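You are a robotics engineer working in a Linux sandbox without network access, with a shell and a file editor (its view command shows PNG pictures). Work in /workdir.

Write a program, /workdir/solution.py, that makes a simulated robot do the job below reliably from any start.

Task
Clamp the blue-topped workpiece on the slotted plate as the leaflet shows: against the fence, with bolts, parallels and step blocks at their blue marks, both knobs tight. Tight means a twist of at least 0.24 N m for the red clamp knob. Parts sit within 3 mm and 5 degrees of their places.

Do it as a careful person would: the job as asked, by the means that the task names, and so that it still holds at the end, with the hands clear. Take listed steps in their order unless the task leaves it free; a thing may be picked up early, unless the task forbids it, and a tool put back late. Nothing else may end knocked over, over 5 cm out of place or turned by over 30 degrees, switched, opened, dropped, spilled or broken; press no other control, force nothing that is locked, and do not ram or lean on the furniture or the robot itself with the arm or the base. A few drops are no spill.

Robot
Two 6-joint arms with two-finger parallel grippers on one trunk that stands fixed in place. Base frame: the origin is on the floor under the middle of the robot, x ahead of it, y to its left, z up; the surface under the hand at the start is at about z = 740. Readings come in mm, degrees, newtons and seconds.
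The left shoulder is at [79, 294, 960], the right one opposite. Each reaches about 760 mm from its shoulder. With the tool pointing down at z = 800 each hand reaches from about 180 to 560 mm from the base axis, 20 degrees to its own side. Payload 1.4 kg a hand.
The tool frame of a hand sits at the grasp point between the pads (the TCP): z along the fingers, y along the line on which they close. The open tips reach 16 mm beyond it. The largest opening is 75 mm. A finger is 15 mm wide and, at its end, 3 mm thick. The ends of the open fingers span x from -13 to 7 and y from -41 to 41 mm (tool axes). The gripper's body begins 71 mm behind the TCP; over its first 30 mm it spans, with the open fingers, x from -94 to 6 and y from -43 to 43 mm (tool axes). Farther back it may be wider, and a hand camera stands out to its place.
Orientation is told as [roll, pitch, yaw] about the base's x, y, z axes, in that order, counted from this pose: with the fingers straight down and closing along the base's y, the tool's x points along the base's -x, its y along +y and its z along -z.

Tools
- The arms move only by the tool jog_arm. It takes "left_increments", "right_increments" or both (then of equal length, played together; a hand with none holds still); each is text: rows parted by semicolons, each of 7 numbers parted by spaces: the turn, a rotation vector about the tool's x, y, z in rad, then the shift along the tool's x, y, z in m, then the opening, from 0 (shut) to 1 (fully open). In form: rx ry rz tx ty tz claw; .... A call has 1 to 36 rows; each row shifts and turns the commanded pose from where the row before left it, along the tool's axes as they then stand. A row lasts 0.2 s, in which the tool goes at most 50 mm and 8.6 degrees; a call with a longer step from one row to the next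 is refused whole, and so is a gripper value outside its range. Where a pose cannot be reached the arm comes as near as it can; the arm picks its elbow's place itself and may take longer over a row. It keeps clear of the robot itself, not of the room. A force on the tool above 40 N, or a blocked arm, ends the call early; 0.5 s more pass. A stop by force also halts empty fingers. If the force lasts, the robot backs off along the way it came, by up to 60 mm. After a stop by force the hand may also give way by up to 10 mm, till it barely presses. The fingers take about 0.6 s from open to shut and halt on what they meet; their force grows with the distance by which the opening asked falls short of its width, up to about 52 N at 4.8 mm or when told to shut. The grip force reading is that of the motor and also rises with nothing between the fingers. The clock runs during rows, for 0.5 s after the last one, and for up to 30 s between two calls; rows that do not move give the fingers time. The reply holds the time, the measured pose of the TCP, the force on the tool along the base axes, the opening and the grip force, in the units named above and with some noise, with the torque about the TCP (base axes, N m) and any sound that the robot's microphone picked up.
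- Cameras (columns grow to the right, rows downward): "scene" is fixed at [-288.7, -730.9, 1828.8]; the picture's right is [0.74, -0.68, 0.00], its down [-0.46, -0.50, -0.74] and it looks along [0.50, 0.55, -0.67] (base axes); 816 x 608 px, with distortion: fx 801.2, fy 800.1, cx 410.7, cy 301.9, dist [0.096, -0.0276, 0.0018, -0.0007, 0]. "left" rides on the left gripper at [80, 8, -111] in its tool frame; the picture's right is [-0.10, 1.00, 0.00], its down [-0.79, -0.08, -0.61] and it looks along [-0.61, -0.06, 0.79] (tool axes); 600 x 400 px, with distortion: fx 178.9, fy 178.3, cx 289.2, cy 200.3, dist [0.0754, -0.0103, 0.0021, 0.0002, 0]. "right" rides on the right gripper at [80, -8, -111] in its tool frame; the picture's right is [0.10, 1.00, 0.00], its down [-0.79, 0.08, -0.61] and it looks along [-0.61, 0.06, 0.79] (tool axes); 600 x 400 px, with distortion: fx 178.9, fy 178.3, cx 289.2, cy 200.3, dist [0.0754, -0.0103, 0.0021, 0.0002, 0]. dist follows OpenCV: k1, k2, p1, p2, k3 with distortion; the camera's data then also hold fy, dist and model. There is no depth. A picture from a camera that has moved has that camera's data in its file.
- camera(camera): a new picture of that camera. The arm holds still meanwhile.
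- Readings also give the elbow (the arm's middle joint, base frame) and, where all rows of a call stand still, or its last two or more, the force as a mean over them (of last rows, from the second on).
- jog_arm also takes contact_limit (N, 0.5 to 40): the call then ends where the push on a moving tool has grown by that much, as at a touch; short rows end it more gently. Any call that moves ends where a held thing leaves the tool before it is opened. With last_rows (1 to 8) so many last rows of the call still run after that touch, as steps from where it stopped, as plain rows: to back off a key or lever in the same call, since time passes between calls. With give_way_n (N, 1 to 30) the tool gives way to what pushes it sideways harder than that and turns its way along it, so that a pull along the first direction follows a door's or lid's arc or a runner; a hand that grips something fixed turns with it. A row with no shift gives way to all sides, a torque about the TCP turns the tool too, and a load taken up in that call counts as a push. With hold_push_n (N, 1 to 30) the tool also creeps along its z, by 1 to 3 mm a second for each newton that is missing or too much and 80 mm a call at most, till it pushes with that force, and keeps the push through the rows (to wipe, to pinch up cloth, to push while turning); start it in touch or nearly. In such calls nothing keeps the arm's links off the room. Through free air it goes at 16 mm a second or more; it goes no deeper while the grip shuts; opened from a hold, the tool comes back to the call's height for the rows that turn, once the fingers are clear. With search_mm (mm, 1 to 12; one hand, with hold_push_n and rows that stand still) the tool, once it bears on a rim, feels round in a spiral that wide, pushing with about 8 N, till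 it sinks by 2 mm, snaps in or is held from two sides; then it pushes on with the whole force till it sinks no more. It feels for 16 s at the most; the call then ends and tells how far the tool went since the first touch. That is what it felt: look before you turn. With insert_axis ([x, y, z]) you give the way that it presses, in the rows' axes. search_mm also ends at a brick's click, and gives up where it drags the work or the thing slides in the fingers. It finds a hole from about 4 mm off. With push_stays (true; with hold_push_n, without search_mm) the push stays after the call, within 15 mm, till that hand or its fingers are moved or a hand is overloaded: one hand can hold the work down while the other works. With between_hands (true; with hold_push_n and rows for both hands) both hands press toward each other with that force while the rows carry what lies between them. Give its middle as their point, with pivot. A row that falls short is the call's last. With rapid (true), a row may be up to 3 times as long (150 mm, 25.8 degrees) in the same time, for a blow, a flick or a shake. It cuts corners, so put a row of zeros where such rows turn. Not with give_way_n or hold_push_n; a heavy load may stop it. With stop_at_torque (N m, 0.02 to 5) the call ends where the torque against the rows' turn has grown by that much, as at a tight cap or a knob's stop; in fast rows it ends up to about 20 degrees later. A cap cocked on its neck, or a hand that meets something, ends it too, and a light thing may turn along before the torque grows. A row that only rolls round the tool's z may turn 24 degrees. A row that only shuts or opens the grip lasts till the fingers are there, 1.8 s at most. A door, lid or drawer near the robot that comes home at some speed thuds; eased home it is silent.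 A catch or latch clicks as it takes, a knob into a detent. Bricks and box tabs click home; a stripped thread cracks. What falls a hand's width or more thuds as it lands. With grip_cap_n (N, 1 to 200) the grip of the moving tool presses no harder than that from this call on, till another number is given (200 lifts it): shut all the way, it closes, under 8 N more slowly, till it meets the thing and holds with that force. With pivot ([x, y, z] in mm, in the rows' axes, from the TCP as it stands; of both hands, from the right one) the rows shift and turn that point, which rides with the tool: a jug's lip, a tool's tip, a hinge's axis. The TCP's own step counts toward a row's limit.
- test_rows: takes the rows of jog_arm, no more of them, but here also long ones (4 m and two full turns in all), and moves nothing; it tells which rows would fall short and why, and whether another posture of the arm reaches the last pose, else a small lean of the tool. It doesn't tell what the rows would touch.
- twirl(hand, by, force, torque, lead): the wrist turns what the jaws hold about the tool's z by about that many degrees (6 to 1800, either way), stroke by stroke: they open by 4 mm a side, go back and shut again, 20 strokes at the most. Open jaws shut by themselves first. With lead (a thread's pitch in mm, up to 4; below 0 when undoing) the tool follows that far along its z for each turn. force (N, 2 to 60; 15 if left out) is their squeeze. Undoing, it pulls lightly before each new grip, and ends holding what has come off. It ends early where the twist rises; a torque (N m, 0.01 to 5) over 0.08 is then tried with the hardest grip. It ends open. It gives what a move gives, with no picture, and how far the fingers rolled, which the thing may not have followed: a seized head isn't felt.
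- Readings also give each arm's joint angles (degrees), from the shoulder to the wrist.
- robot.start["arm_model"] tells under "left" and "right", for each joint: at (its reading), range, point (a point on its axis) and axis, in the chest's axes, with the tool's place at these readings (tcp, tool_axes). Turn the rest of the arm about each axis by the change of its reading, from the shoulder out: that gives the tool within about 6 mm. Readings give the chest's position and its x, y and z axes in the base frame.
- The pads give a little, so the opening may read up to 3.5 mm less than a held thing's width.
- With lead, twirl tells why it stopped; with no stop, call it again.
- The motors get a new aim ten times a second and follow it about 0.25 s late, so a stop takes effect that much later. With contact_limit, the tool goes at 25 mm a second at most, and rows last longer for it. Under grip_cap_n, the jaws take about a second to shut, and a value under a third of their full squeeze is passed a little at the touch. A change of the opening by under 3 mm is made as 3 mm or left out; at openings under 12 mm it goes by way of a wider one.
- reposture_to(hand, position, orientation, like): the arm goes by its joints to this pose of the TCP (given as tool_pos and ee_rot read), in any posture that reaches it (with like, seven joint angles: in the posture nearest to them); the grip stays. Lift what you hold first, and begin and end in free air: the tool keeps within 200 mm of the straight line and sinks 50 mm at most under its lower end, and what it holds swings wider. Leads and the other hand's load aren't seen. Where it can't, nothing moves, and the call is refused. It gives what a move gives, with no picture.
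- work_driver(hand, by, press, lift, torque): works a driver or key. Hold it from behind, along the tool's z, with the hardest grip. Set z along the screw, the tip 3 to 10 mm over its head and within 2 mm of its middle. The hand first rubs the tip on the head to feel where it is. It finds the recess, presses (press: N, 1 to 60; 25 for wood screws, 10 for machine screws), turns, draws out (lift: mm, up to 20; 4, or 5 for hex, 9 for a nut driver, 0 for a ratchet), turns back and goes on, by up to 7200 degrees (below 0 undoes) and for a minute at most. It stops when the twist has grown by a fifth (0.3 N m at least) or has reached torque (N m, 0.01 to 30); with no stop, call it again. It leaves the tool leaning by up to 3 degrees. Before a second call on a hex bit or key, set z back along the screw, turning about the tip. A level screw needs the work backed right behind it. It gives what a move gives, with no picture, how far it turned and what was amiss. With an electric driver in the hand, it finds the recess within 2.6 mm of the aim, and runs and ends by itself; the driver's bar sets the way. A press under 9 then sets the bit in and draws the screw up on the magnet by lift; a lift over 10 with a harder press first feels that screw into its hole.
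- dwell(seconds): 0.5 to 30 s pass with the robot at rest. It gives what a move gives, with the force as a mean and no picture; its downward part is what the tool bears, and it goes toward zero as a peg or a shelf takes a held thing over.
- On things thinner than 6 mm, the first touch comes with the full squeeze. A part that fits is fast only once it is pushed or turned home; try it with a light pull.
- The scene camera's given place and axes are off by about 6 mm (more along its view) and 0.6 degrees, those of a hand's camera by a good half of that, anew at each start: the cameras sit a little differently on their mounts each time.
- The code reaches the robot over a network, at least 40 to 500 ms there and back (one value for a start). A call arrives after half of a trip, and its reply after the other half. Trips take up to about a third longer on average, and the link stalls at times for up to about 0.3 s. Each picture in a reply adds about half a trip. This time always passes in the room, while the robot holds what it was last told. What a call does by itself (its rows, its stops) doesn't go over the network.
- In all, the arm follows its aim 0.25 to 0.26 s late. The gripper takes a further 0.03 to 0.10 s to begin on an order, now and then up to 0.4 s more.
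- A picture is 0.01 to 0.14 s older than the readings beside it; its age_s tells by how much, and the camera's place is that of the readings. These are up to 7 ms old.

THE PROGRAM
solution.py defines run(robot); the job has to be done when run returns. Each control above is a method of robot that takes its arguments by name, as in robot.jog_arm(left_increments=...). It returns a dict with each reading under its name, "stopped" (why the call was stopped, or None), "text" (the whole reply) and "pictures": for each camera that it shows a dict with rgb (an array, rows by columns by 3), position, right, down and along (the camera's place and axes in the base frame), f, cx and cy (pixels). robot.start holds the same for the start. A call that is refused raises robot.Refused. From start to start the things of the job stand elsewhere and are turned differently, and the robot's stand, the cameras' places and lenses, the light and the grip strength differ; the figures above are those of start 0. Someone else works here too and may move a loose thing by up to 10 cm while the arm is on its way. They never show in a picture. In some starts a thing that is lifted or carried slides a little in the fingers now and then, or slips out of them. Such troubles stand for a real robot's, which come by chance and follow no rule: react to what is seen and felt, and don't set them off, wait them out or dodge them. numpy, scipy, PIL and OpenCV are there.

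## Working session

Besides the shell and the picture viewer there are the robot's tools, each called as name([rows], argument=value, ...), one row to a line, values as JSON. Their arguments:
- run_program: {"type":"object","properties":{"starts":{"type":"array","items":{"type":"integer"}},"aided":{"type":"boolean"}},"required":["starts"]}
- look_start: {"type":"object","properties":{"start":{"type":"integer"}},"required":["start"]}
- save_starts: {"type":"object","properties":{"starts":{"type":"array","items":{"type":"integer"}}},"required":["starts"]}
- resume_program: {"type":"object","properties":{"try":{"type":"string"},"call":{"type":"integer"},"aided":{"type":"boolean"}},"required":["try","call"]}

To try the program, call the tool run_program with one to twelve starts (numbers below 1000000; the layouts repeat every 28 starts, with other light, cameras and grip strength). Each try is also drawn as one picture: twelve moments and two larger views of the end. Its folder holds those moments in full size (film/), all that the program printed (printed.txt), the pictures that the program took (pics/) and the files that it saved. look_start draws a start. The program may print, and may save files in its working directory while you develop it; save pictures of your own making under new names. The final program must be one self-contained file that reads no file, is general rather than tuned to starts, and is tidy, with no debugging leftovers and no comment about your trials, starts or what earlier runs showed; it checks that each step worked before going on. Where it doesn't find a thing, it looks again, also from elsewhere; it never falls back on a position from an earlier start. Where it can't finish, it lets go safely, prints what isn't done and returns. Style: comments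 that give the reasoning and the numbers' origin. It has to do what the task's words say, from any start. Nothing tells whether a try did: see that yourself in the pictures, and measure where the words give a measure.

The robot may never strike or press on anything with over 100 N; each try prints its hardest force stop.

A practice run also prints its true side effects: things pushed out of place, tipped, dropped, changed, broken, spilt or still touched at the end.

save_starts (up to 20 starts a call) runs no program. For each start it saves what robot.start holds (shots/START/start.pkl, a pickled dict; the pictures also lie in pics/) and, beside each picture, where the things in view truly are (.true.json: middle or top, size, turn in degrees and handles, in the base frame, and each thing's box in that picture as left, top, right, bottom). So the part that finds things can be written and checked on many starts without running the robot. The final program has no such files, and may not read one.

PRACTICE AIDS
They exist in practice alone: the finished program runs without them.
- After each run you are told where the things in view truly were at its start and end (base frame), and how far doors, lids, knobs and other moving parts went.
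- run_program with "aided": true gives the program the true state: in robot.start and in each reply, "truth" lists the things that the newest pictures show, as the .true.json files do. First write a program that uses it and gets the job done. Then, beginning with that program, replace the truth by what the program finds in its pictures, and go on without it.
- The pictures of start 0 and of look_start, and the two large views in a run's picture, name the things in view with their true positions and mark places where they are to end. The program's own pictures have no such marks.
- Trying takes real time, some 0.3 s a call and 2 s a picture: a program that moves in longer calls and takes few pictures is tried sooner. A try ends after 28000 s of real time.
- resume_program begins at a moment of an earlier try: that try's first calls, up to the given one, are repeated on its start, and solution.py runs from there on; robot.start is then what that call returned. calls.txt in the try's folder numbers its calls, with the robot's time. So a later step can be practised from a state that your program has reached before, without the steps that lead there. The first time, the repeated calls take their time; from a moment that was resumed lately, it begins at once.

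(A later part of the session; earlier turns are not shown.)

```bash
cd /workdir; cat src/10_geometry.py src/30_models.py src/45_finder.py
```

```text
import contextlib
import functools

import cv2
import numpy as np
from scipy.spatial import ConvexHull
from scipy.spatial.transform import Rotation

# ---------------------------------------------------------------- rigid motions
# A pose is a 4 x 4 matrix; lengths are in mm and angles in degrees throughout.

X, Y, Z = 0, 1, 2


def shift(x=0.0, y=0.0, z=0.0):
    pose = np.eye(4)
    pose[:3, 3] = x, y, z
    return pose


def turn(axis, degrees):
    """Rotation about a coordinate axis; an array of angles gives an array of poses."""
    a = np.radians(degrees)
    pose = np.zeros(np.shape(a) + (4, 4)) + np.eye(4)
    i, j = (axis + 1) % 3, (axis + 2) % 3
    pose[..., i, i] = pose[..., j, j] = np.cos(a)
    pose[..., j, i], pose[..., i, j] = np.sin(a), -np.sin(a)
    return pose


def about(point, motion):
    """A motion carried out about a point rather than about the origin."""
    return shift(*point) @ motion @ shift(*-np.asarray(point))


def twist(step):
    """The pose of a shift (first three numbers) and a rotation vector (last three)."""
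    pose = shift(*step[:3])
    pose[:3, :3] = cv2.Rodrigues(np.radians(np.array(step[3:], float)))[0]
    return pose


def untwist(pose):
    angles = Rotation.from_matrix(pose[..., :3, :3]).as_rotvec(degrees=True)
    return np.concatenate([pose[..., :3, 3], angles], -1)


def raised(pose, height):
    return shift(z=height) @ pose


def heading_of(pose):
    return np.degrees(np.arctan2(pose[Y, X], pose[X, X]))


inv = np.linalg.inv
norm = np.linalg.norm


def apply(pose, points):
    return points @ np.swapaxes(pose[..., :3, :3], -1, -2) + pose[..., None, :3, 3]


def unit(vectors):
    return vectors / (norm(vectors, axis=-1, keepdims=True) + 1e-12)


def grid(*axes):
    """All combinations of the given values, one to a row."""
    return np.stack(np.meshgrid(*axes, indexing="ij"), -1).reshape(-1, len(axes)).astype(float)


# ---------------------------------------------------------------- arm kinematics
# Link lengths and joint ranges are those of robot.start["arm_model"]. `side` is +1 for the
# left arm and -1 for its mirror image, the right one. The third of the seven joints in the
# readings is a dummy and is left out.

SHOULDER = np.array([60.0, 300.0, 960.0])
UPPER_ARM, FOREARM, ELBOW_OFFSET, SHOULDER_OFFSET = 264.0, 245.0, 60.0, 20.0
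WRIST, HAND, TCP_OFFSET = 73.9, 166.4, 44.0
JOINT_MIN = np.array([-148.0, -88.0, 15.0, -88.0, 2.0, -118.0])
JOINT_MAX = np.array([173.0, 118.0, 175.0, 88.0, 178.0, 118.0])
FINGERS_DOWN = turn(Y, 180)


def forward(q, side):
    """The tool's pose in the base frame for the joint angles q[..., 6]."""
    return (shift(*SHOULDER * [1, side, 1]) @ turn(Z, -side * q[..., 0]) @ shift(SHOULDER_OFFSET)
            @ turn(Y, q[..., 1]) @ shift(z=UPPER_ARM)
            @ turn(Y, q[..., 2]) @ shift(-ELBOW_OFFSET, 0, FOREARM)
            @ turn(Y, q[..., 3]) @ shift(z=WRIST)
            @ turn(X, -side * (q[..., 4] - 90)) @ turn(Z, -side * q[..., 5])
            @ shift(TCP_OFFSET, 0, HAND))


def backward(pose, side):
    """Joint angles (elbow up) for tool poses; NaN where the arm is too short."""
    wrist = (pose @ [-TCP_OFFSET, 0, -HAND, 1])[..., :3] - SHOULDER * [1, side, 1]
    azimuth = np.degrees(np.arctan2(wrist[..., 1], wrist[..., 0]))
    m = turn(Z, -azimuth) @ pose
    pitch = np.arctan2(m[..., 0, 2], m[..., 2, 2]) % (2 * np.pi)
    out = np.hypot(wrist[..., 0], wrist[..., 1]) - SHOULDER_OFFSET - WRIST * np.sin(pitch)
    up = wrist[..., 2] - WRIST * np.cos(pitch)
    lower = np.hypot(FOREARM, ELBOW_OFFSET)
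    cos = (out ** 2 + up ** 2 - UPPER_ARM ** 2 - lower ** 2) / (2 * UPPER_ARM * lower)
    bend = np.arccos(np.where(abs(cos) <= 1, cos, np.nan))
    lift = np.arctan2(out, up) - np.arctan2(lower * np.sin(bend), UPPER_ARM + lower * cos)
    elbow = bend + np.arctan2(ELBOW_OFFSET, FOREARM)
    rest = np.degrees([lift, elbow, pitch - lift - elbow,
                       np.pi / 2 + side * np.arcsin(m[..., 1, 2].clip(-1, 1)),
                       -side * np.arctan2(m[..., 1, 0], m[..., 1, 1])])
    return np.stack([-side * azimuth, *rest], -1)


def joint_room(q):
    """Degrees to the nearest joint limit; negative where the pose is out of reach."""
    return np.nan_to_num(np.minimum(q - JOINT_MIN, JOINT_MAX - q).min(-1), nan=-99.0)


def jacobian(function, x, step=1e-3):
    """Derivative of a pose by the numbers x, as twists in the pose's own axes."""
    home = inv(function(x))
    return untwist(np.array([home @ function(x + e) for e in np.eye(len(x)) * step])).T / step


# ---------------------------------------------------------------- the hand
# Tool frame. The finger's outline was triangulated from the hand camera at several openings;
# the body's box is the one in the robot's description, with 4 mm to spare.

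MAX_OPENING = 75.0
FINGER_FRONT, FINGER_TIP, FINGER_END = 6.4, 16.0, -7.0
CAMERA_MOUNT = {1: twist([80.3, 7.9, -110.85, -28.46, -31.33, 91.74]),
                -1: twist([80.3, -7.9, -110.85, -30.54, -27.70, 81.10])}


def finger_solid(margin):
    """The finger on the +y side, with its pad in the plane y = 0."""
    sections = [box(back - margin, FINGER_FRONT + margin, 0, thickness + margin, z, z)
                for z, back, thickness in ((FINGER_TIP + margin, FINGER_END, 2.6), (8, -11, 3.9),
                                           (-12, -29.5, 7.5), (-72, -88, 32))]
    return Solid(*[np.vstack(pair) for pair in zip(sections, sections[1:])])


def finger_marks(opening):
    """The fingers' outline as the hand's camera sees it."""
    front = FINGER_FRONT
    lines = ([(front, 3.13, 12), (front, 7.47, -12.2), (front, 16.64, -34), (front, 24.05, -52)],
             [(-10.9, 0, 8), (-17.1, 0, 1), (-34, 1.2, -17)],
             [(front, 0.2, 14.6), (front, 2.1, 14.6)])
    marks = Marks(1.2)
    for line in lines:
        for side in (1, -1):
            marks.add((np.array(line) + [0, opening / 2, 0]) * [1, side, 1])
    return marks


FINGER_SHADOW = finger_solid(1.2)
MIRROR = np.diag([1.0, -1, 1, 1])
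BODY = Solid(box(-98, 10, -52, 52, -105, -58), rod(38, -250, -105, x=-TCP_OFFSET, sides=12))


# Points that stand for the hand in collision checks. The camera is a 22 mm cube on a stalk.
FINGER_SKIN = np.vstack([(skin := finger_solid(0).skin(2.5))[skin[:, 2] > -8],
                         (skin := finger_solid(0).skin(4.5))[skin[:, 2] <= -8]])
BODY_SKIN = np.vstack([
    Solid(box(-94, 6, -44, 44, -92, -64)).skin(12),
    *[apply(mount, grid([-11, 0, 11], [-11, 0, 11], [-24, -13, -2])) for mount in CAMERA_MOUNT.values()],
    along(np.array([80, 0, -116]), np.array([-14, 0, -116]), 10),
    circle(75, -190, x=-TCP_OFFSET, sides=12)])
# The few that come nearest to the table as the hand tilts, each with its headroom.
HAND_OUTLINE = np.array([(FINGER_FRONT, 0, FINGER_TIP + 0.5, 1), (FINGER_END, 0, FINGER_TIP + 0.5, 1),
                         (106, 0, -120, 1), (-96, 0, -62, 1)])


def hand_blockers(tool, opening):
    return [(FINGER_SHADOW, tool @ shift(y=opening / 2)), (BODY, tool),
            (FINGER_SHADOW, tool @ MIRROR @ shift(y=opening / 2))]


# ---------------------------------------------------------------- the plate
# The plate's frame is the world frame: origin in the middle of its top, x away from the robot,
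# y to the left along the slots. All sizes were measured in close pictures.

TABLE, TABLE_FRONT, TABLE_LEFT, TABLE_RIGHT = -30.0, -195.0, 335.0, -480.0
SLOT_HALF, SLOT_PITCH, LAND_END = 4.8, 48.0, 102.0
RIM_X, RIM_Y, RIM_WIDTH = 62.0, 134.0, 8.0
BOLT_Y, FENCE_X, PIN_Y, PARALLEL_Y = 43.0, 32.0, 18.0, 20.0
SLOT_FLOOR = -13.5


def plate_marks():
    metal, rim, blue_line, blue_fill = (0, 1, 0), (0, 0, 1), (-0.5, -0.5, 1), (-0.5, -0.5, 1)
    s, p, e, x, y, w = SLOT_HALF, SLOT_PITCH, LAND_END, RIM_X, RIM_Y, RIM_WIDTH
    marks = Marks()
    for near, far in ((s, p - s), (s - p, -s)):
        marks.add([(near, -e), (far, -e), (far, e), (near, e)], metal, closed=True)
    half = [(p + s, e), (p + s, -e), (x, -e), (x, -y), (-x, -y), (-x, -e)]
    marks.add(half + [(-a, -b) for a, b in half], metal, closed=True)
    marks.add(np.array([(-1, -1), (1, -1), (1, 1), (-1, 1)]) * (x + w, y + w), rim, closed=True)
    for end in (1, -1):
        marks.add(circle(4.1, 0, FENCE_X, end * PIN_Y, 12)[::-1], metal, closed=True)
        marks.add([(-7.5, end * BOLT_Y), (-17, end * BOLT_Y + 4), (-17, end * BOLT_Y - 4)],
                  blue_fill, closed=True)
        a, b = end * (PARALLEL_Y - 6.5), end * (PARALLEL_Y + 6.5)
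        strokes = [[(s + 1, a), (24, a), (24, b), (s + 1, b)]]
        strokes += [[(-s - 1, k), (s + 1 - p, k)] for k in (a, b)]
        strokes += [np.array([(s + 1, 53.6), (14, 53.6), (14, e - 2)]) * (k, end) for k in (1, -1)]
        for stroke in strokes:
            marks.add(stroke, blue_line, stroke=True)
    return marks


PLATE_MARKS = plate_marks()


# ---------------------------------------------------------------- finding things

def level_grid(x, y, cell, height):
    x, y = np.meshgrid(np.arange(*x, cell), np.arange(*y, cell), indexing="ij")
    return np.stack([x, y, np.full(x.shape, height)], -1).astype(float)


def mosaic(views, points, paint, others=()):
    """Mean paint at a sheet of points, the nearer views weighing more, and the total weight."""
    total, weight = np.zeros((2,) + points.shape[:2], np.float32)
    for view in views:
        distance = norm(points - view.eye, axis=-1)
        near = distance[::2, ::2] < 480  # every other cell will do for what is hidden
        near[near] = view.sees(points[::2, ::2][near], others)
        near = cv2.resize(np.uint8(near), distance.shape[::-1], interpolation=cv2.INTER_NEAREST)
        share = near * (200 / distance) ** 2
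        total += share * view.painted(points, paint)
        weight += share
    return total / np.maximum(weight, 1e-6), weight


def pattern_poses(image, points, pattern, headings):
    """For each heading the pose where a flat pattern(x, y) best fits the image; best first."""
    cell = points[1, 0, 0] - points[0, 0, 0]
    sheet = level_grid((-240, 241), (-240, 241), cell, 0)
    found = []
    for heading in headings:
        x, y, _ = np.moveaxis(apply(turn(Z, -heading), sheet), -1, 0)
        match = cv2.filter2D(image, -1, pattern(x, y).astype(np.float32),
                             borderType=cv2.BORDER_CONSTANT)
        best = np.unravel_index(match.argmax(), match.shape)
        found.append((match[best], shift(*points[best]) @ turn(Z, heading)))
    return [pose for _, pose in sorted(found, key=lambda item: -item[0])]


def plate_guesses(view):
    """Likely poses of the plate, from its pattern of red slots and pockets in a bright frame."""
    def pattern(x, y):
        x, y = abs(x), abs(y)
        sunk = (y > LAND_END) | (x < SLOT_HALF) | (abs(x - SLOT_PITCH) < SLOT_HALF)
        return (2.5 * (sunk & (x < RIM_X) & (y < RIM_Y))
                - ((x < RIM_X + RIM_WIDTH) & (y < RIM_Y + RIM_WIDTH)))

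    points = level_grid((-260, 300), (-400, 400), 2.5, 0)
    red, weight = mosaic([view], points, lambda red, blue, light: red)
    red = np.where(weight > 0, red - np.median(red[weight > 0]), 0).clip(-0.3, 0.3)
    return pattern_poses(red, points, pattern, range(-24, 25, 4))[:4]


def table_brown(views):
    """The table's colour in a camera, from the strip that runs round the plate."""
    points = level_grid((-160, 190), (-200, 300), 8, TABLE).reshape(-1, 3)
    colours = [view.colours(view.project(points[view.sees(points, [(PLATE, np.eye(4))])])[None])[0]
               for view in views]
    return np.median(log_colour(np.vstack(colours)), 0)


def flat_doubt(pose, sideways, heading, height=0.5, lean=0.2):
    """A basis for Fit, for something that lies on a level surface."""
    return np.kron(np.eye(2), pose[:3, :3].T) * [sideways, sideways, height, lean, lean, heading]


def best_fit(views, shape, guesses, basis):
    fits = [Fit(views, shape, guess, basis) for guess in guesses]
    return max(fits, key=lambda fit: fit.support * min(fit.count, 300))


def pale_outline(views, height, margin, headings):
    """The pose of something paler than the table; margin(x, y) is the distance outside its edge."""
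    def pattern(x, y):
        distance = margin(x, y)
        return -np.sign(distance) * (abs(distance) < 9)

    points = level_grid((TABLE_FRONT, 300), (TABLE_RIGHT, TABLE_LEFT), 3, height)
    light, weight = mosaic(views, points, lambda red, blue, light: light, [(PLATE, np.eye(4))])
    seen = (weight > 0).astype(np.float32)
    around = cv2.GaussianBlur(light, (0, 0), 4) / (cv2.GaussianBlur(seen, (0, 0), 4) + 1e-6)
    # Clipping lets a long faint edge count for more than a short glaring one.
    return pattern_poses(seen * (light - around).clip(-0.08, 0.08), points, pattern, headings)[0]


def find_board(views):
    best = pale_outline(views, TABLE + 8, lambda x, y: np.maximum(abs(x) - 150, abs(y) - 62),
                        range(-90, 90, 3)) @ shift(z=-8)
    return best_fit(views, BOARD, best @ turns(2), flat_doubt(best, 3, 1.5))


def find_leaflet(views):
    """The leaflet's pose, from the foot of its 436 mm wide sheet."""
    return pale_outline(views, TABLE, lambda x, y: np.where(x < 15, np.maximum(-x, abs(y) - 218), 99),
                        range(-12, 13))


def stencil(pieces, size):
    """The cells that convex pieces (corners counted in cells from the middle) cover, and a band
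    round them."""
    inside = np.zeros((size, size), np.uint8)
    for piece in pieces:
        corners = ((piece + size // 2) * 16).astype(np.int32)
        cv2.fillConvexPoly(inside, cv2.convexHull(corners), 1, shift=4)
    band = cv2.dilate(inside, np.ones((7, 7), np.uint8)) - inside
    return inside.astype(np.float32), band.astype(np.float32)


def template(inside, band):
    return inside / (inside.sum() + 1) - band / (band.sum() + 1)


class Window:
    """How much of a paint one view shows on a small screen that stands at `centre` and faces it."""

    SIZE = 72

    def __init__(self, view, centre, half, paint, others):
        self.eye, self.centre, self.cell = view.eye, centre, 2 * half / self.SIZE
        self.ahead = unit(centre - view.eye)
        right = unit(np.cross(view.pose[:3, 1], self.ahead))
        self.axes = np.array([right, np.cross(self.ahead, right)])
        steps = (np.indices((self.SIZE,) * 2)[::-1].transpose(1, 2, 0) - self.SIZE // 2) * self.cell
        points = centre + steps @ self.axes
        # Only what is well in front of the screen can hide the part.
        nearer = points[::2, ::2].reshape(-1, 3)
        nearer = nearer + 0.4 * half * unit(view.eye - nearer)
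        coarse = view.sees(nearer, others).reshape(self.SIZE // 2, -1)
        self.open = np.kron(coarse, np.ones((2, 2))).astype(np.float32)
        self.paint = view.painted(points, paint)

    def silhouette(self, pieces, pose):
        rays = [apply(pose, piece) - self.eye for piece in pieces]
        scale = norm(self.centre - self.eye) / self.cell
        return stencil([scale * r @ self.axes.T / (r @ self.ahead)[:, None] for r in rays], self.SIZE)

    def contrast(self, pieces, pose):
        """Paint inside the silhouette less paint around it, and the share that is in sight."""
        inside, band = self.silhouette(pieces, pose)
        seen = [(area * self.open).sum() + 1 for area in (inside, band)]
        means = [(area * self.open * self.paint).sum() / n for area, n in zip((inside, band), seen)]
        return means[0] - means[1], (seen[0] - 1) / (inside.sum() + 1)

    def slide(self, pieces, pose):
        """The best contrast within 10 cells of the pose, and the pose moved there on its level."""
        image = np.pad(self.open * (self.paint - 0.3), 10)
        match = cv2.matchTemplate(image, template(*self.silhouette(pieces, pose)), cv2.TM_CCORR)
        _, score, _, best = cv2.minMaxLoc(match)
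        ray = self.centre - self.eye + (np.array(best) - 10) * self.cell @ self.axes
        moved = self.eye + ray * (self.centre - self.eye)[2] / min(ray[2], -1) - self.centre
        return score, shift(*moved) @ pose


class Sighting:
    """A guess at a part's pose, refined and scored in the views that show it best."""

    def __init__(self, views, kind, guess, basis, others, odds=0.0):
        views = closest_views(views, kind.middle(guess), others)
        # The guess may be turned about the part's middle rather than about its foot.
        swing = np.cross(kind.solid.middle, np.radians(basis[3:]), axisb=0, axisc=0)
        self.fit = Fit(views, kind.solid, guess, basis + np.vstack([swing, 0 * swing]), others)
        self.kind, self.pose, self.middle = kind, self.fit.pose, kind.middle(self.fit.pose)
        self.contrast = paint_contrast(views, kind.patch(self.pose), kind.paint, self.pose, others)
        if kind.shiny:
            self.contrast += 0.5 * paint_contrast(views, kind.shiny, bright_steel, self.pose, others)
        # Most parts stand upright, so other attitudes must be clearly better to win.
        upright = abs((self.pose @ kind.symmetry)[:, 2, 2].max() - 1) < 0.1
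        self.score = self.contrast + self.fit.support + odds - (0 if upright else 0.08)


def closest_views(views, point, others, count=3):
    around = point + 8 * np.vstack([np.eye(3), -np.eye(2, 3)])
    ranked = sorted((norm(view.eye - point) / view.sees(around, others).mean().clip(1e-3), i)
                    for i, view in enumerate(views))
    return [views[i] for cost, i in ranked[:count] if cost < min(600, 2.2 * ranked[0][0])]


def paint_contrast(views, patch, paint, pose, others):
    corners = apply(pose, np.vstack(patch))
    half = 1.2 * norm(corners - corners.mean(0), axis=1).max() + 6
    results = [Window(view, corners.mean(0), half, paint, others).contrast(patch, pose)
               for view in views]
    return sum(c * share for c, share in results) / max(sum(share for _, share in results), 0.6)


def paint_spots(views, paint, patch, attitudes, points, others, count):
    """Places on a sheet of points where the paint looks like the patch does from above."""
    image, weight = mosaic(views, points, paint, others)
    image = np.where(weight > 0, image, 0.3).astype(np.float32)
    cell = points[1, 0, 0] - points[0, 0, 0]
    outlines = [[apply(pose, piece)[:, 1::-1] / cell for piece in patch] for pose in attitudes]
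    match = np.max([cv2.filter2D(image, -1, template(*stencil(o, 45))) for o in outlines], 0)
    # Tall parts smear when views are merged, so a plain blot of their size counts as well.
    width = np.ptp(np.vstack(outlines[0]), axis=0).min()
    match += cv2.GaussianBlur(image, (0, 0), width / 3) - cv2.GaussianBlur(image, (0, 0), 1.5 * width)
    peak = (match >= cv2.dilate(match, np.ones((15, 15), np.uint8))) & (match > 0.2)
    peak &= cv2.erode(np.uint8(weight > 0), np.ones((3, 3), np.uint8)) > 0
    return points[peak][np.argsort(-match[peak])[:count]]


def pose_guesses(views, kind, ground, others, spots):
    """Poses on the sheet of points `ground` whose silhouettes fit the kind's paint; best first."""
    guesses = []
    for rest in kind.rests:
        patch = kind.patch(rest)
        offset = apply(rest, np.vstack(patch)).mean(0)
        alike = (rest @ kind.symmetry @ inv(rest))[:, 2, 2] > 0.99
        attitudes = turn(Z, np.arange(0, 360 / alike.sum(), 9)) @ shift(*-offset) @ rest
        sheet = ground + [0, 0, offset[2]]
        for spot in paint_spots(views, kind.paint, patch, attitudes, sheet, others, spots):
            for view in closest_views(views, spot, others, 1):
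                window = Window(view, spot, 1.2 * kind.solid.radius + 8, kind.paint, others)
                slid = [window.slide(patch, pose) for pose in shift(*spot) @ attitudes]
                scores, poses = map(np.array, zip(*slid))
                scores *= (scores >= np.roll(scores, 1)) & (scores >= np.roll(scores, -1))
                for i in np.argsort(-scores)[:min(2, (scores > 0.25).sum())]:
                    near = closest_views(views, kind.middle(poses[i]), others)
                    guesses.append((paint_contrast(near, patch, kind.paint, poses[i], others), poses[i]))
    return [pose for _, pose in sorted(guesses, key=lambda guess: -guess[0])]


def find(views, kind, ground, others, spots, expected=(), seats=()):
    """Sightings of parts of a kind, each at a place of its own; the best first.

    `expected` are poses from earlier sightings, `seats` those that a socket or peg prescribes.
    """
    guesses = [*expected, *pose_guesses(views, kind, ground, others, spots)[:6 + spots]]
    found = [Sighting(views, kind, pose, flat_doubt(pose, 2.5, 4, 2), others) for pose in guesses]
    # A part may also lean on something; six free numbers fit better by chance, hence the odds.
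    found += [Sighting(views, kind, s.pose, flat_doubt(s.pose, 3, 4, 4, 9), others, -0.15)
              for s in sorted(found, key=lambda s: -s.score)[:4]]
    found += [Sighting(views, kind, pose, flat_doubt(pose, 1.5, 1, 1), others, 0.25) for pose in seats]
    apart = []
    for sighting in sorted(found, key=lambda sighting: -sighting.score):
        if all(norm(sighting.middle - other.middle) > 16 for other in apart):
            apart.append(sighting)
    return apart
```

```bash
cd /workdir; cat src/35_parts.py src/60_bench.py
```

```text
# ---------------------------------------------------------------- colours
# Pictures are compared with the table's brown: `red` and `blue` are the logarithms of these
# channels over the green one, `light` is that of green, and all three are zero on the table.
# Each paint tells from 0 to 1 how well a colour fits; the ramps lie between the measured
# colours of table and parts.

def log_colour(rgb):
    r, g, b = np.moveaxis(np.log(rgb + 4), -1, 0)
    return np.stack([r - g, b - g, g], -1)


def ramp(value, low, high):
    return ((value - low) / (high - low)).clip(0, 1)


def grey(red, blue, light):
    return ramp(blue - red, 0.12, 0.3) * ramp(blue, 0.7, 0.45) * ramp(red, -0.5, -0.38)


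def black(red, blue, light):
    shade = ramp(light, -0.7, -1.0) * ramp(red, 0.3, 0.15) * ramp(red, -0.5, -0.38)
    return np.maximum(grey(red, blue, light) * ramp(light, 0.3, -0.1), shade)


def steel(red, blue, light):
    return grey(red, blue, light) * ramp(light, -0.25, 0.05)


def bright_steel(red, blue, light):
    return steel(red, blue, light) * ramp(blue - red, 0.24, 0.36)


def blue_or_steel(red, blue, light):
    return np.maximum(ramp(blue, 0.35, 0.6), 0.7 * steel(red, blue, light))


def knob_red(red, blue, light):
    return ramp(red, 0.2, 0.45)


def fence_green(red, blue, light):
    return ramp(red, -0.3, -0.42) * ramp(blue, 0.4, 0.25)


def not_table(red, blue, light):
    return ramp(np.hypot(red, blue) + ramp(abs(light), 0.8, 1.2), 0.14, 0.24)


# ---------------------------------------------------------------- the parts
# A part's frame has its origin in the middle of its foot and z up, as it is built in.
# All sizes were measured in close pictures.

def turns(count):
    return turn(Z, np.arange(count) * 360 / count)


class Pinch:
    """Two opposite faces: `frame` lies midway with y across them, `faces` are (x0, x1, z0, z1)."""

    def __init__(self, frame, width, *faces):
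        self.frame, self.width, self.faces = frame, width, np.array(faces, float)


class Kind:
    """What all parts of one sort share.

    `symmetry` lists the poses that leave it the same and `rests` its other stable attitudes.
    `painted` are the pieces that show in its `paint`; bare steel mirrors the table in its
    sides, so where none are given only the face that lies uppermost counts. `shiny` are bright
    pieces that tell its ends apart.
    """

    def __init__(self, name, solid, paint, painted, symmetry, rests, pinches, shiny=()):
        self.name, self.solid, self.paint, self.painted = name, solid, paint, painted
        self.symmetry, self.pinches, self.shiny = symmetry, pinches, shiny
        self.round = len(symmetry) >= 8  # its turn about its own axis does not matter
        self.skin = solid.skin(4)
        self.rests = [self.set_down(rest) for rest in [np.eye(4)] + rests]

    def set_down(self, attitude):
        """The attitude with its lowest point at z = 0 and its middle over the origin."""
        x, y, _ = apply(attitude, self.solid.middle[None])[0]
        return shift(-x, -y, -self.solid.lowest(attitude)) @ attitude

    def patch(self, pose):
        if self.painted:
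            return self.painted
        height = apply(pose, self.solid.corners)[:, 2]
        return [self.solid.corners[height > np.median(height)]]

    def middle(self, pose):
        return (pose @ np.r_[self.solid.middle, 1])[..., :3]

    def gap(self, pose, other):
        """The least twist, about the part's middle, from `pose` to `other` or its equals."""
        centre = shift(*self.solid.middle)
        gaps = untwist(inv(pose @ centre) @ other @ self.symmetry @ centre)
        return gaps[norm(gaps, axis=1).argmin()] * [1, 1, 1, 1, 1, not self.round]


class Thing:
    def __init__(self, kind, pose=None):
        self.kind, self.pose = kind, pose  # no pose: it is not found, or it is in a hand
        self.goal = None  # where it is to be built in, once that is settled
        self.alarms = 0  # how often it has seemed to be gone

    @property
    def middle(self):
        return self.kind.middle(self.pose)

    def near_goal(self):
        return (self.pose is not None and self.goal is not None
                and norm((self.middle - self.kind.middle(self.goal))[:2]) < 15)

    def error(self):
        """How far it is off its goal, in mm or in twice as many degrees."""
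        gap = self.kind.gap(self.pose, self.goal)
        return max(norm(gap[:3]), norm(gap[3:]) / 2)

    def overlaps(self, other):
        """Whether another part, as it was sighted, would reach well into this one."""
        depth = self.kind.solid.distance(apply(inv(self.pose) @ other.pose, other.kind.skin))
        return (depth < -2).mean() > 0.04 or norm(self.middle - other.middle) < 9


ACROSS_X, ACROSS_Y, ACROSS_Z = turn(Z, 90), np.eye(4), turn(X, 90)
WHITE = np.array([0.33, 0.33, 0.33])


def workpiece():
    marks = Marks().add(circle(1, 20, sides=4) @ [[29.2, 24.2, 0], [-29.2, 24.2, 0], [0, 0, 1]],
                        (-0.5, -0.5, 1), closed=True)
    for line in ([(-27, 0, 20), (27, 0, 20)], [(0, -22, 20), (0, 22, 20)]):
        marks.add(line, (0.5, 0.5, 0), stroke=True)
    return Kind("workpiece", Solid(box(-30, 30, -25, 25, 0, 20), marks=marks), blue_or_steel, None,
                turns(2), [turn(X, 90), turn(Y, 90), turn(X, 180)],
                [Pinch(ACROSS_Y, 50, (-30, 30, 0, 20)), Pinch(ACROSS_X, 60, (-25, 25, 0, 20)),
                 Pinch(shift(z=10) @ ACROSS_Z, 20, (-30, 30, -25, 25))])


def parallel():
    over = shift(z=16) @ turn(X, 180)
    return Kind("parallel", Solid(box(-5, 5, -35, 35, 0, 16)), steel, None,
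                np.vstack([turns(2), turns(2) @ over]), [turn(Y, 90), turn(X, 90)],
                [Pinch(ACROSS_X, 10, (-35, 35, 0, 16)), Pinch(ACROSS_Y, 70, (-5, 5, 0, 16)),
                 Pinch(shift(z=8) @ ACROSS_Z, 16, (-5, 5, -35, 35))])


def step_block():
    steps = [(9 * i - 22.5, 22.5, 9 * i, 9 * i + 9) for i in range(5)]
    slabs = [box(x0, x1, -12.5, 12.5, z0, z1) for x0, x1, z0, z1 in steps]
    lengthwise = [Pinch(shift((x0 + x1) / 2) @ ACROSS_X, x1 - x0, (-12.5, 12.5, z0, z1))
                  for x0, x1, z0, z1 in steps[2:]]
    # Lying on its back, the block has the same shape as standing.
    on_back = shift(z=22.5) @ twist(np.r_[0, 0, 0, unit(np.array([1, 0, -1])) * 180]) @ shift(z=-22.5)
    return Kind("step block", Solid(*slabs), black, slabs, np.array([np.eye(4), on_back]),
                [turn(X, 90), turn(Y, -135)], [Pinch(ACROSS_Y, 25, *steps), *lengthwise])


def strap():
    nose = np.vstack([box(-35, -21, -12, 12, 0, 5), box(-27, -21, -12, 12, 10, 10)])
    pieces = [nose, box(5, 35, -12, 12, 0, 10), box(-21, 5, 4.75, 12, 0, 10),
              box(-21, 5, -12, -4.75, 0, 10)]
    return Kind("strap", Solid(*pieces), black, pieces, turns(1),
                [turn(X, 180), turn(X, 90), turn(X, -90), turn(Y, 90)],
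                [Pinch(ACROSS_Y, 24, (-30, 35, 0, 10)), Pinch(ACROSS_X, 70, (-12, 12, 0, 5)),
                 Pinch(shift(z=5) @ ACROSS_Z, 10, (5, 35, -12, 12))])


def fence():
    body = box(-28, 28, -7, 7, 10, 38)
    pins = [np.vstack([circle(2.6, 0, x, sides=12), rod(3.9, 1.5, 10, x, sides=12)])
            for x in (-PIN_Y, PIN_Y)]
    return Kind("fence", Solid(body, *pins), fence_green, [body], turns(2),
                [turn(X, 90), turn(Y, 90), turn(X, 180)],
                [Pinch(ACROSS_Y, 14, (-28, 28, 10, 38)), Pinch(ACROSS_X, 56, (-7, 7, 10, 38))], pins)


def bolt():
    head = box(-11, 11, -8.5, 8.5, 0, 5.5)
    shank = np.vstack([rod(4, 5.5, 77, sides=12), circle(3, 78, sides=12)])
    thread = Marks(1.5).add(circle(4.1, 48, sides=12), WHITE, closed=True)
    return Kind("bolt", Solid(head, shank, marks=thread), black, [head, rod(4, 5.5, 48)], turns(2),
                [turn(X, 93.6), turn(Y, 95.6)],
                [Pinch(frame, 8, (-3, 3, 15, 72)) for frame in turns(8)[:4]], [rod(4, 48, 78)])


def washer():
    hole = Marks(1.5).add(circle(4.5, 4), closed=True).add(circle(4.5, 0), closed=True)
    over = shift(z=4) @ turn(X, 180)
    return Kind("washer", Solid(rod(11, 0, 4, sides=24), marks=hole), bright_steel, None,
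                np.vstack([turns(24), turns(24) @ over]), [], [Pinch(ACROSS_Y, 22, (-4, 4, 0, 4))])


def knob():
    half = np.array([(16, 0.6), (15.1, 2.2), (12.9, 5.35)])
    outline = np.vstack([half * signs for signs in grid([1, -1], [1, -1])])
    pair = np.vstack([np.c_[outline * scale, np.full(len(outline), z)]
                      for scale, z in ((1, 8), (1, 18.5), (0.91, 20))])
    lobes = list(apply(turns(8)[:4], pair))
    marks = Marks(1.5).add(circle(7, 20), (0, 0.5, 0.5), closed=True)
    marks.add(circle(4, 20), -WHITE, closed=True).add(circle(4, 0), WHITE, closed=True)
    flat = turn(Z, 22.5)
    return Kind("knob", Solid(*lobes, rod(9, 0, 8), marks=marks), knob_red, lobes, turns(8),
                [turn(X, 180), turn(X, 90) @ flat, turn(X, 54) @ flat],
                [Pinch(flat, 29.8, (-6, 6, 8, 18.5))])


def bearing_cap():
    """Another job's part, which is easily taken for the fence."""
    body, holes = box(-28, 28, -8.5, 8.5, 0, 12), Marks(1.5)
    for x in (-20, 20):
        holes.add(circle(3, 12, x, sides=12), -WHITE, closed=True)
    return Kind("bearing cap", Solid(body, marks=holes), fence_green, [body], turns(2), [], [])


WORKPIECE, PARALLEL, BLOCK, STRAP = workpiece(), parallel(), step_block(), strap()
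FENCE, BOLT, WASHER, KNOB, CAP = fence(), bolt(), washer(), knob(), bearing_cap()


# ---------------------------------------------------------------- fixtures

def kit_board():
    """The wooden board with sockets for the bolts, sleeves, and pegs for the washers."""
    pieces = [box(-150, 150, -62, 62, 0, 8)]
    for side in (1, -1):
        for wall in (box(-13.3, -9.3, -16, 16, 8, 20), box(-9.3, 9.3, -16, -12, 8, 20)):
            pieces += list(apply(shift(110, 34 * side) @ turns(2), wall))
        pieces += [rod(8.5, 8, 20, 35, 18 * side, 8), rod(7, 8, 17, -40, 34 * side, 8)]
    return Solid(*pieces)


def slotted_plate():
    half = [box(-70, 70, RIM_Y, 142, SLOT_FLOOR, 0), box(RIM_X, 70, -RIM_Y, RIM_Y, SLOT_FLOOR, 0),
            box(SLOT_HALF, RIM_X, -LAND_END, LAND_END, SLOT_FLOOR, 0),
            box(-17, 17, 142, 172, TABLE, -10)]  # the last is the tab that holds it to the table
    return Solid(box(-70, 70, -142, 142, TABLE, SLOT_FLOOR),
                 *[piece for original in half for piece in apply(turns(2), original)])


BOARD = kit_board()
BOARD_PLACES = {BOLT: [shift(110, y, 8) @ turn(Z, 90) for y in (34, -34)],
                WASHER: [shift(-40, y, 17) for y in (34, -34)]}
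# The leaflet leans back by 30 degrees on a wedge; it is given 6 mm to spare.
LEAFLET = Solid(np.vstack([box(-6, 175, -224, 224, 0, 0), box(150, 175, -224, 224, 275, 275)]))
# Until the bench is surveyed, the hands keep out of the room in which the leaflet may stand,
# and above the bolts, which are the tallest parts.
LEAFLET_ZONE = Solid(LEAFLET.corners * [1, 1.3, 1] + [175, -20, TABLE])
TALL_ZONE = Solid(box(TABLE_FRONT, 330, TABLE_RIGHT, TABLE_LEFT, TABLE, TABLE + 86))
BEAM = Solid(box(-150, 150, -410, 410, 700, 900))  # it carries the arms; base frame
PLATE = slotted_plate()


# ---------------------------------------------------------------- the bench

class Relief:
    """Height map of the bench in 1 mm cells, to tell how much room a hand has.

    A hand that is above the map can also be lifted straight out.
    """

    CORNER, SIZE = np.array([-450, -600]), (850, 1250)
    MARGINS = np.array([0, 1, 2, 3, 5, 8, 12, 20])

    def __init__(self, solids, floor):
        height = np.full(self.SIZE, floor, np.float32)
        for solid, pose in solids:
            self.stamp(height, solid, pose)
        discs = [cv2.getStructuringElement(cv2.MORPH_ELLIPSE, (2 * m + 1,) * 2) if m < 6
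                 else np.ones((int(1.7 * m) | 1,) * 2, np.uint8) for m in self.MARGINS]
        self.maps = np.stack([cv2.dilate(height, disc) for disc in discs], -1)

    def stamp(self, height, solid, pose):
        for piece, planes in zip(solid.pieces, solid.planes):
            corners = apply(pose, piece)[:, :2] - self.CORNER
            low = np.floor(corners.min(0)).astype(int).clip(0, self.SIZE)
            high = np.ceil(corners.max(0) + 1).astype(int).clip(0, self.SIZE)
            x, y = np.ogrid[low[0]:high[0], low[1]:high[1]]
            top, bottom = np.inf, -np.inf
            for a, b, c, d in np.unique(planes, axis=0) @ inv(pose):
                level = a * (x + self.CORNER[0]) + b * (y + self.CORNER[1]) + d
                if c > -1e-4:
                    top = np.minimum(top, -level / max(c, 1e-4))
                else:
                    bottom = np.maximum(bottom, -level / c)
            cells = height[low[0]:high[0], low[1]:high[1]]
            np.maximum(cells, top, out=cells, where=top > bottom, casting="unsafe")

    def below(self, points):
        """The greatest height within each of the MARGINS round the points."""
        cells = np.rint(points[..., :2] - self.CORNER).astype(int).clip(0, np.subtract(self.SIZE, 1))
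        return self.maps[cells[..., 0], cells[..., 1]]

    def room(self, points, headroom):
        """Sideways room (mm) of each set of points; -1 if one lacks `headroom` below it."""
        above = points[..., 2:].astype(np.float32) - np.float32(headroom) > self.below(points)
        return np.r_[-1, self.MARGINS][above.all(-2).sum(-1)]

    def hand_room(self, tools, opening, headroom=1.0):
        """Sideways room of the whole hand at each pose. The body is modelled more coarsely
        than the fingers, so it is given 3 mm more below and 5 mm more all round."""
        room = self.room(apply(tools, BODY_SKIN), headroom + 3)
        room = np.where(room == self.MARGINS[-1], room, room - 5)
        opening = np.broadcast_to(opening, room.shape)
        for side in (1, -1):
            free = room >= 0
            finger = (FINGER_SKIN + opening[free, None, None] * [0, 0.5, 0]) * [1, side, 1]
            room[free] = np.minimum(room[free], self.room(apply(tools[free], finger), headroom))
        return room


class Bench:
    """What is known to lie where."""

    PARTS = {BOLT: 2, FENCE: 1, PARALLEL: 2, WORKPIECE: 1, BLOCK: 2, STRAP: 2, WASHER: 2, KNOB: 2}
    CELL = 2.5
    LITTER_TOP = TABLE + 24  # the other jobs' parts on this table are no higher

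    def __init__(self):
        self.things = [Thing(kind) for kind, count in self.PARTS.items() for _ in range(count)]
        self.begun = False
        self.fixtures = {PLATE: np.eye(4)}
        self.zones = {LEAFLET_ZONE: np.eye(4), TALL_ZONE: np.eye(4)}  # these bar hands, not sight
        self.table = level_grid((TABLE_FRONT, 330), (TABLE_RIGHT, TABLE_LEFT), self.CELL, TABLE)
        self.litter = np.zeros(self.table.shape[:2], bool)  # where things of no known kind lie

    def missing(self, kind=None):
        return [t for t in self.things if t.pose is None and kind in (None, t.kind)]

    def solids(self, but=()):
        return [*self.fixtures.items(),
                *[(t.kind.solid, t.pose) for t in self.things if t.pose is not None and t not in but]]

    def relief(self, but=(), floor=TABLE):
        return Relief([*self.solids(but), *self.zones.items()], floor)

    def ground(self, centre, half):
        """The part of the table within `half` of a point, raised where the board lies, and
        where the plate does once anything can have fallen on it."""
        first, last = self.cells(centre - half), self.cells(centre + half)
        points = self.table[first[0]:last[0] + 1, first[1]:last[1] + 1].copy()
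        for solid, half_size, top in ((BOARD, (150, 62), TABLE + 8), (PLATE, (70, 142), 0)):
            if solid in self.fixtures and (solid is BOARD or self.begun):
                local = apply(inv(self.fixtures[solid]), points)[..., :2]
                points[(abs(local) < half_size).all(-1), 2] = top
        return points

    def cells(self, points):
        cells = np.rint((points[..., :2] - self.table[0, 0, :2]) / self.CELL).astype(int)
        return cells.clip(0, np.subtract(self.litter.shape, 1))

    def in_litter(self, points):
        """For each set of points, how deep (mm) it may dip into things of no known kind."""
        i, j = np.moveaxis(self.cells(points), -1, 0)
        return (self.litter[i, j] * (self.LITTER_TOP - points[..., 2])).max(-1, initial=0)

    def chart(self, views):
        """Note where something unknown covers the table."""
        covered, _ = mosaic(views, self.table, not_table, self.solids())
        # A part hides some table in each view; only what is never bare has a footing there.
        litter = cv2.morphologyEx(np.uint8(covered > 0.75), cv2.MORPH_OPEN, np.ones((3, 3))) > 0
        near_known = Relief(self.solids(), TABLE).below(self.table)[..., 4] > TABLE + 1
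        self.litter = litter & ~near_known

    def free_spots(self, kind, but):
        """Points of the table where a part can be put down, and the free room round each."""
        taken = self.litter | (self.relief(but).below(self.table)[..., 0] > TABLE + 1)
        taken[:6] = taken[:, -6:] = True  # the table's front and left edges
        room = cv2.distanceTransform(np.uint8(~taken), cv2.DIST_L2, 5) * self.CELL
        spots, room = self.table[::4, ::4].reshape(-1, 3), room[::4, ::4].ravel()
        enough = room > kind.solid.radius + 4
        return spots[enough], room[enough]
```

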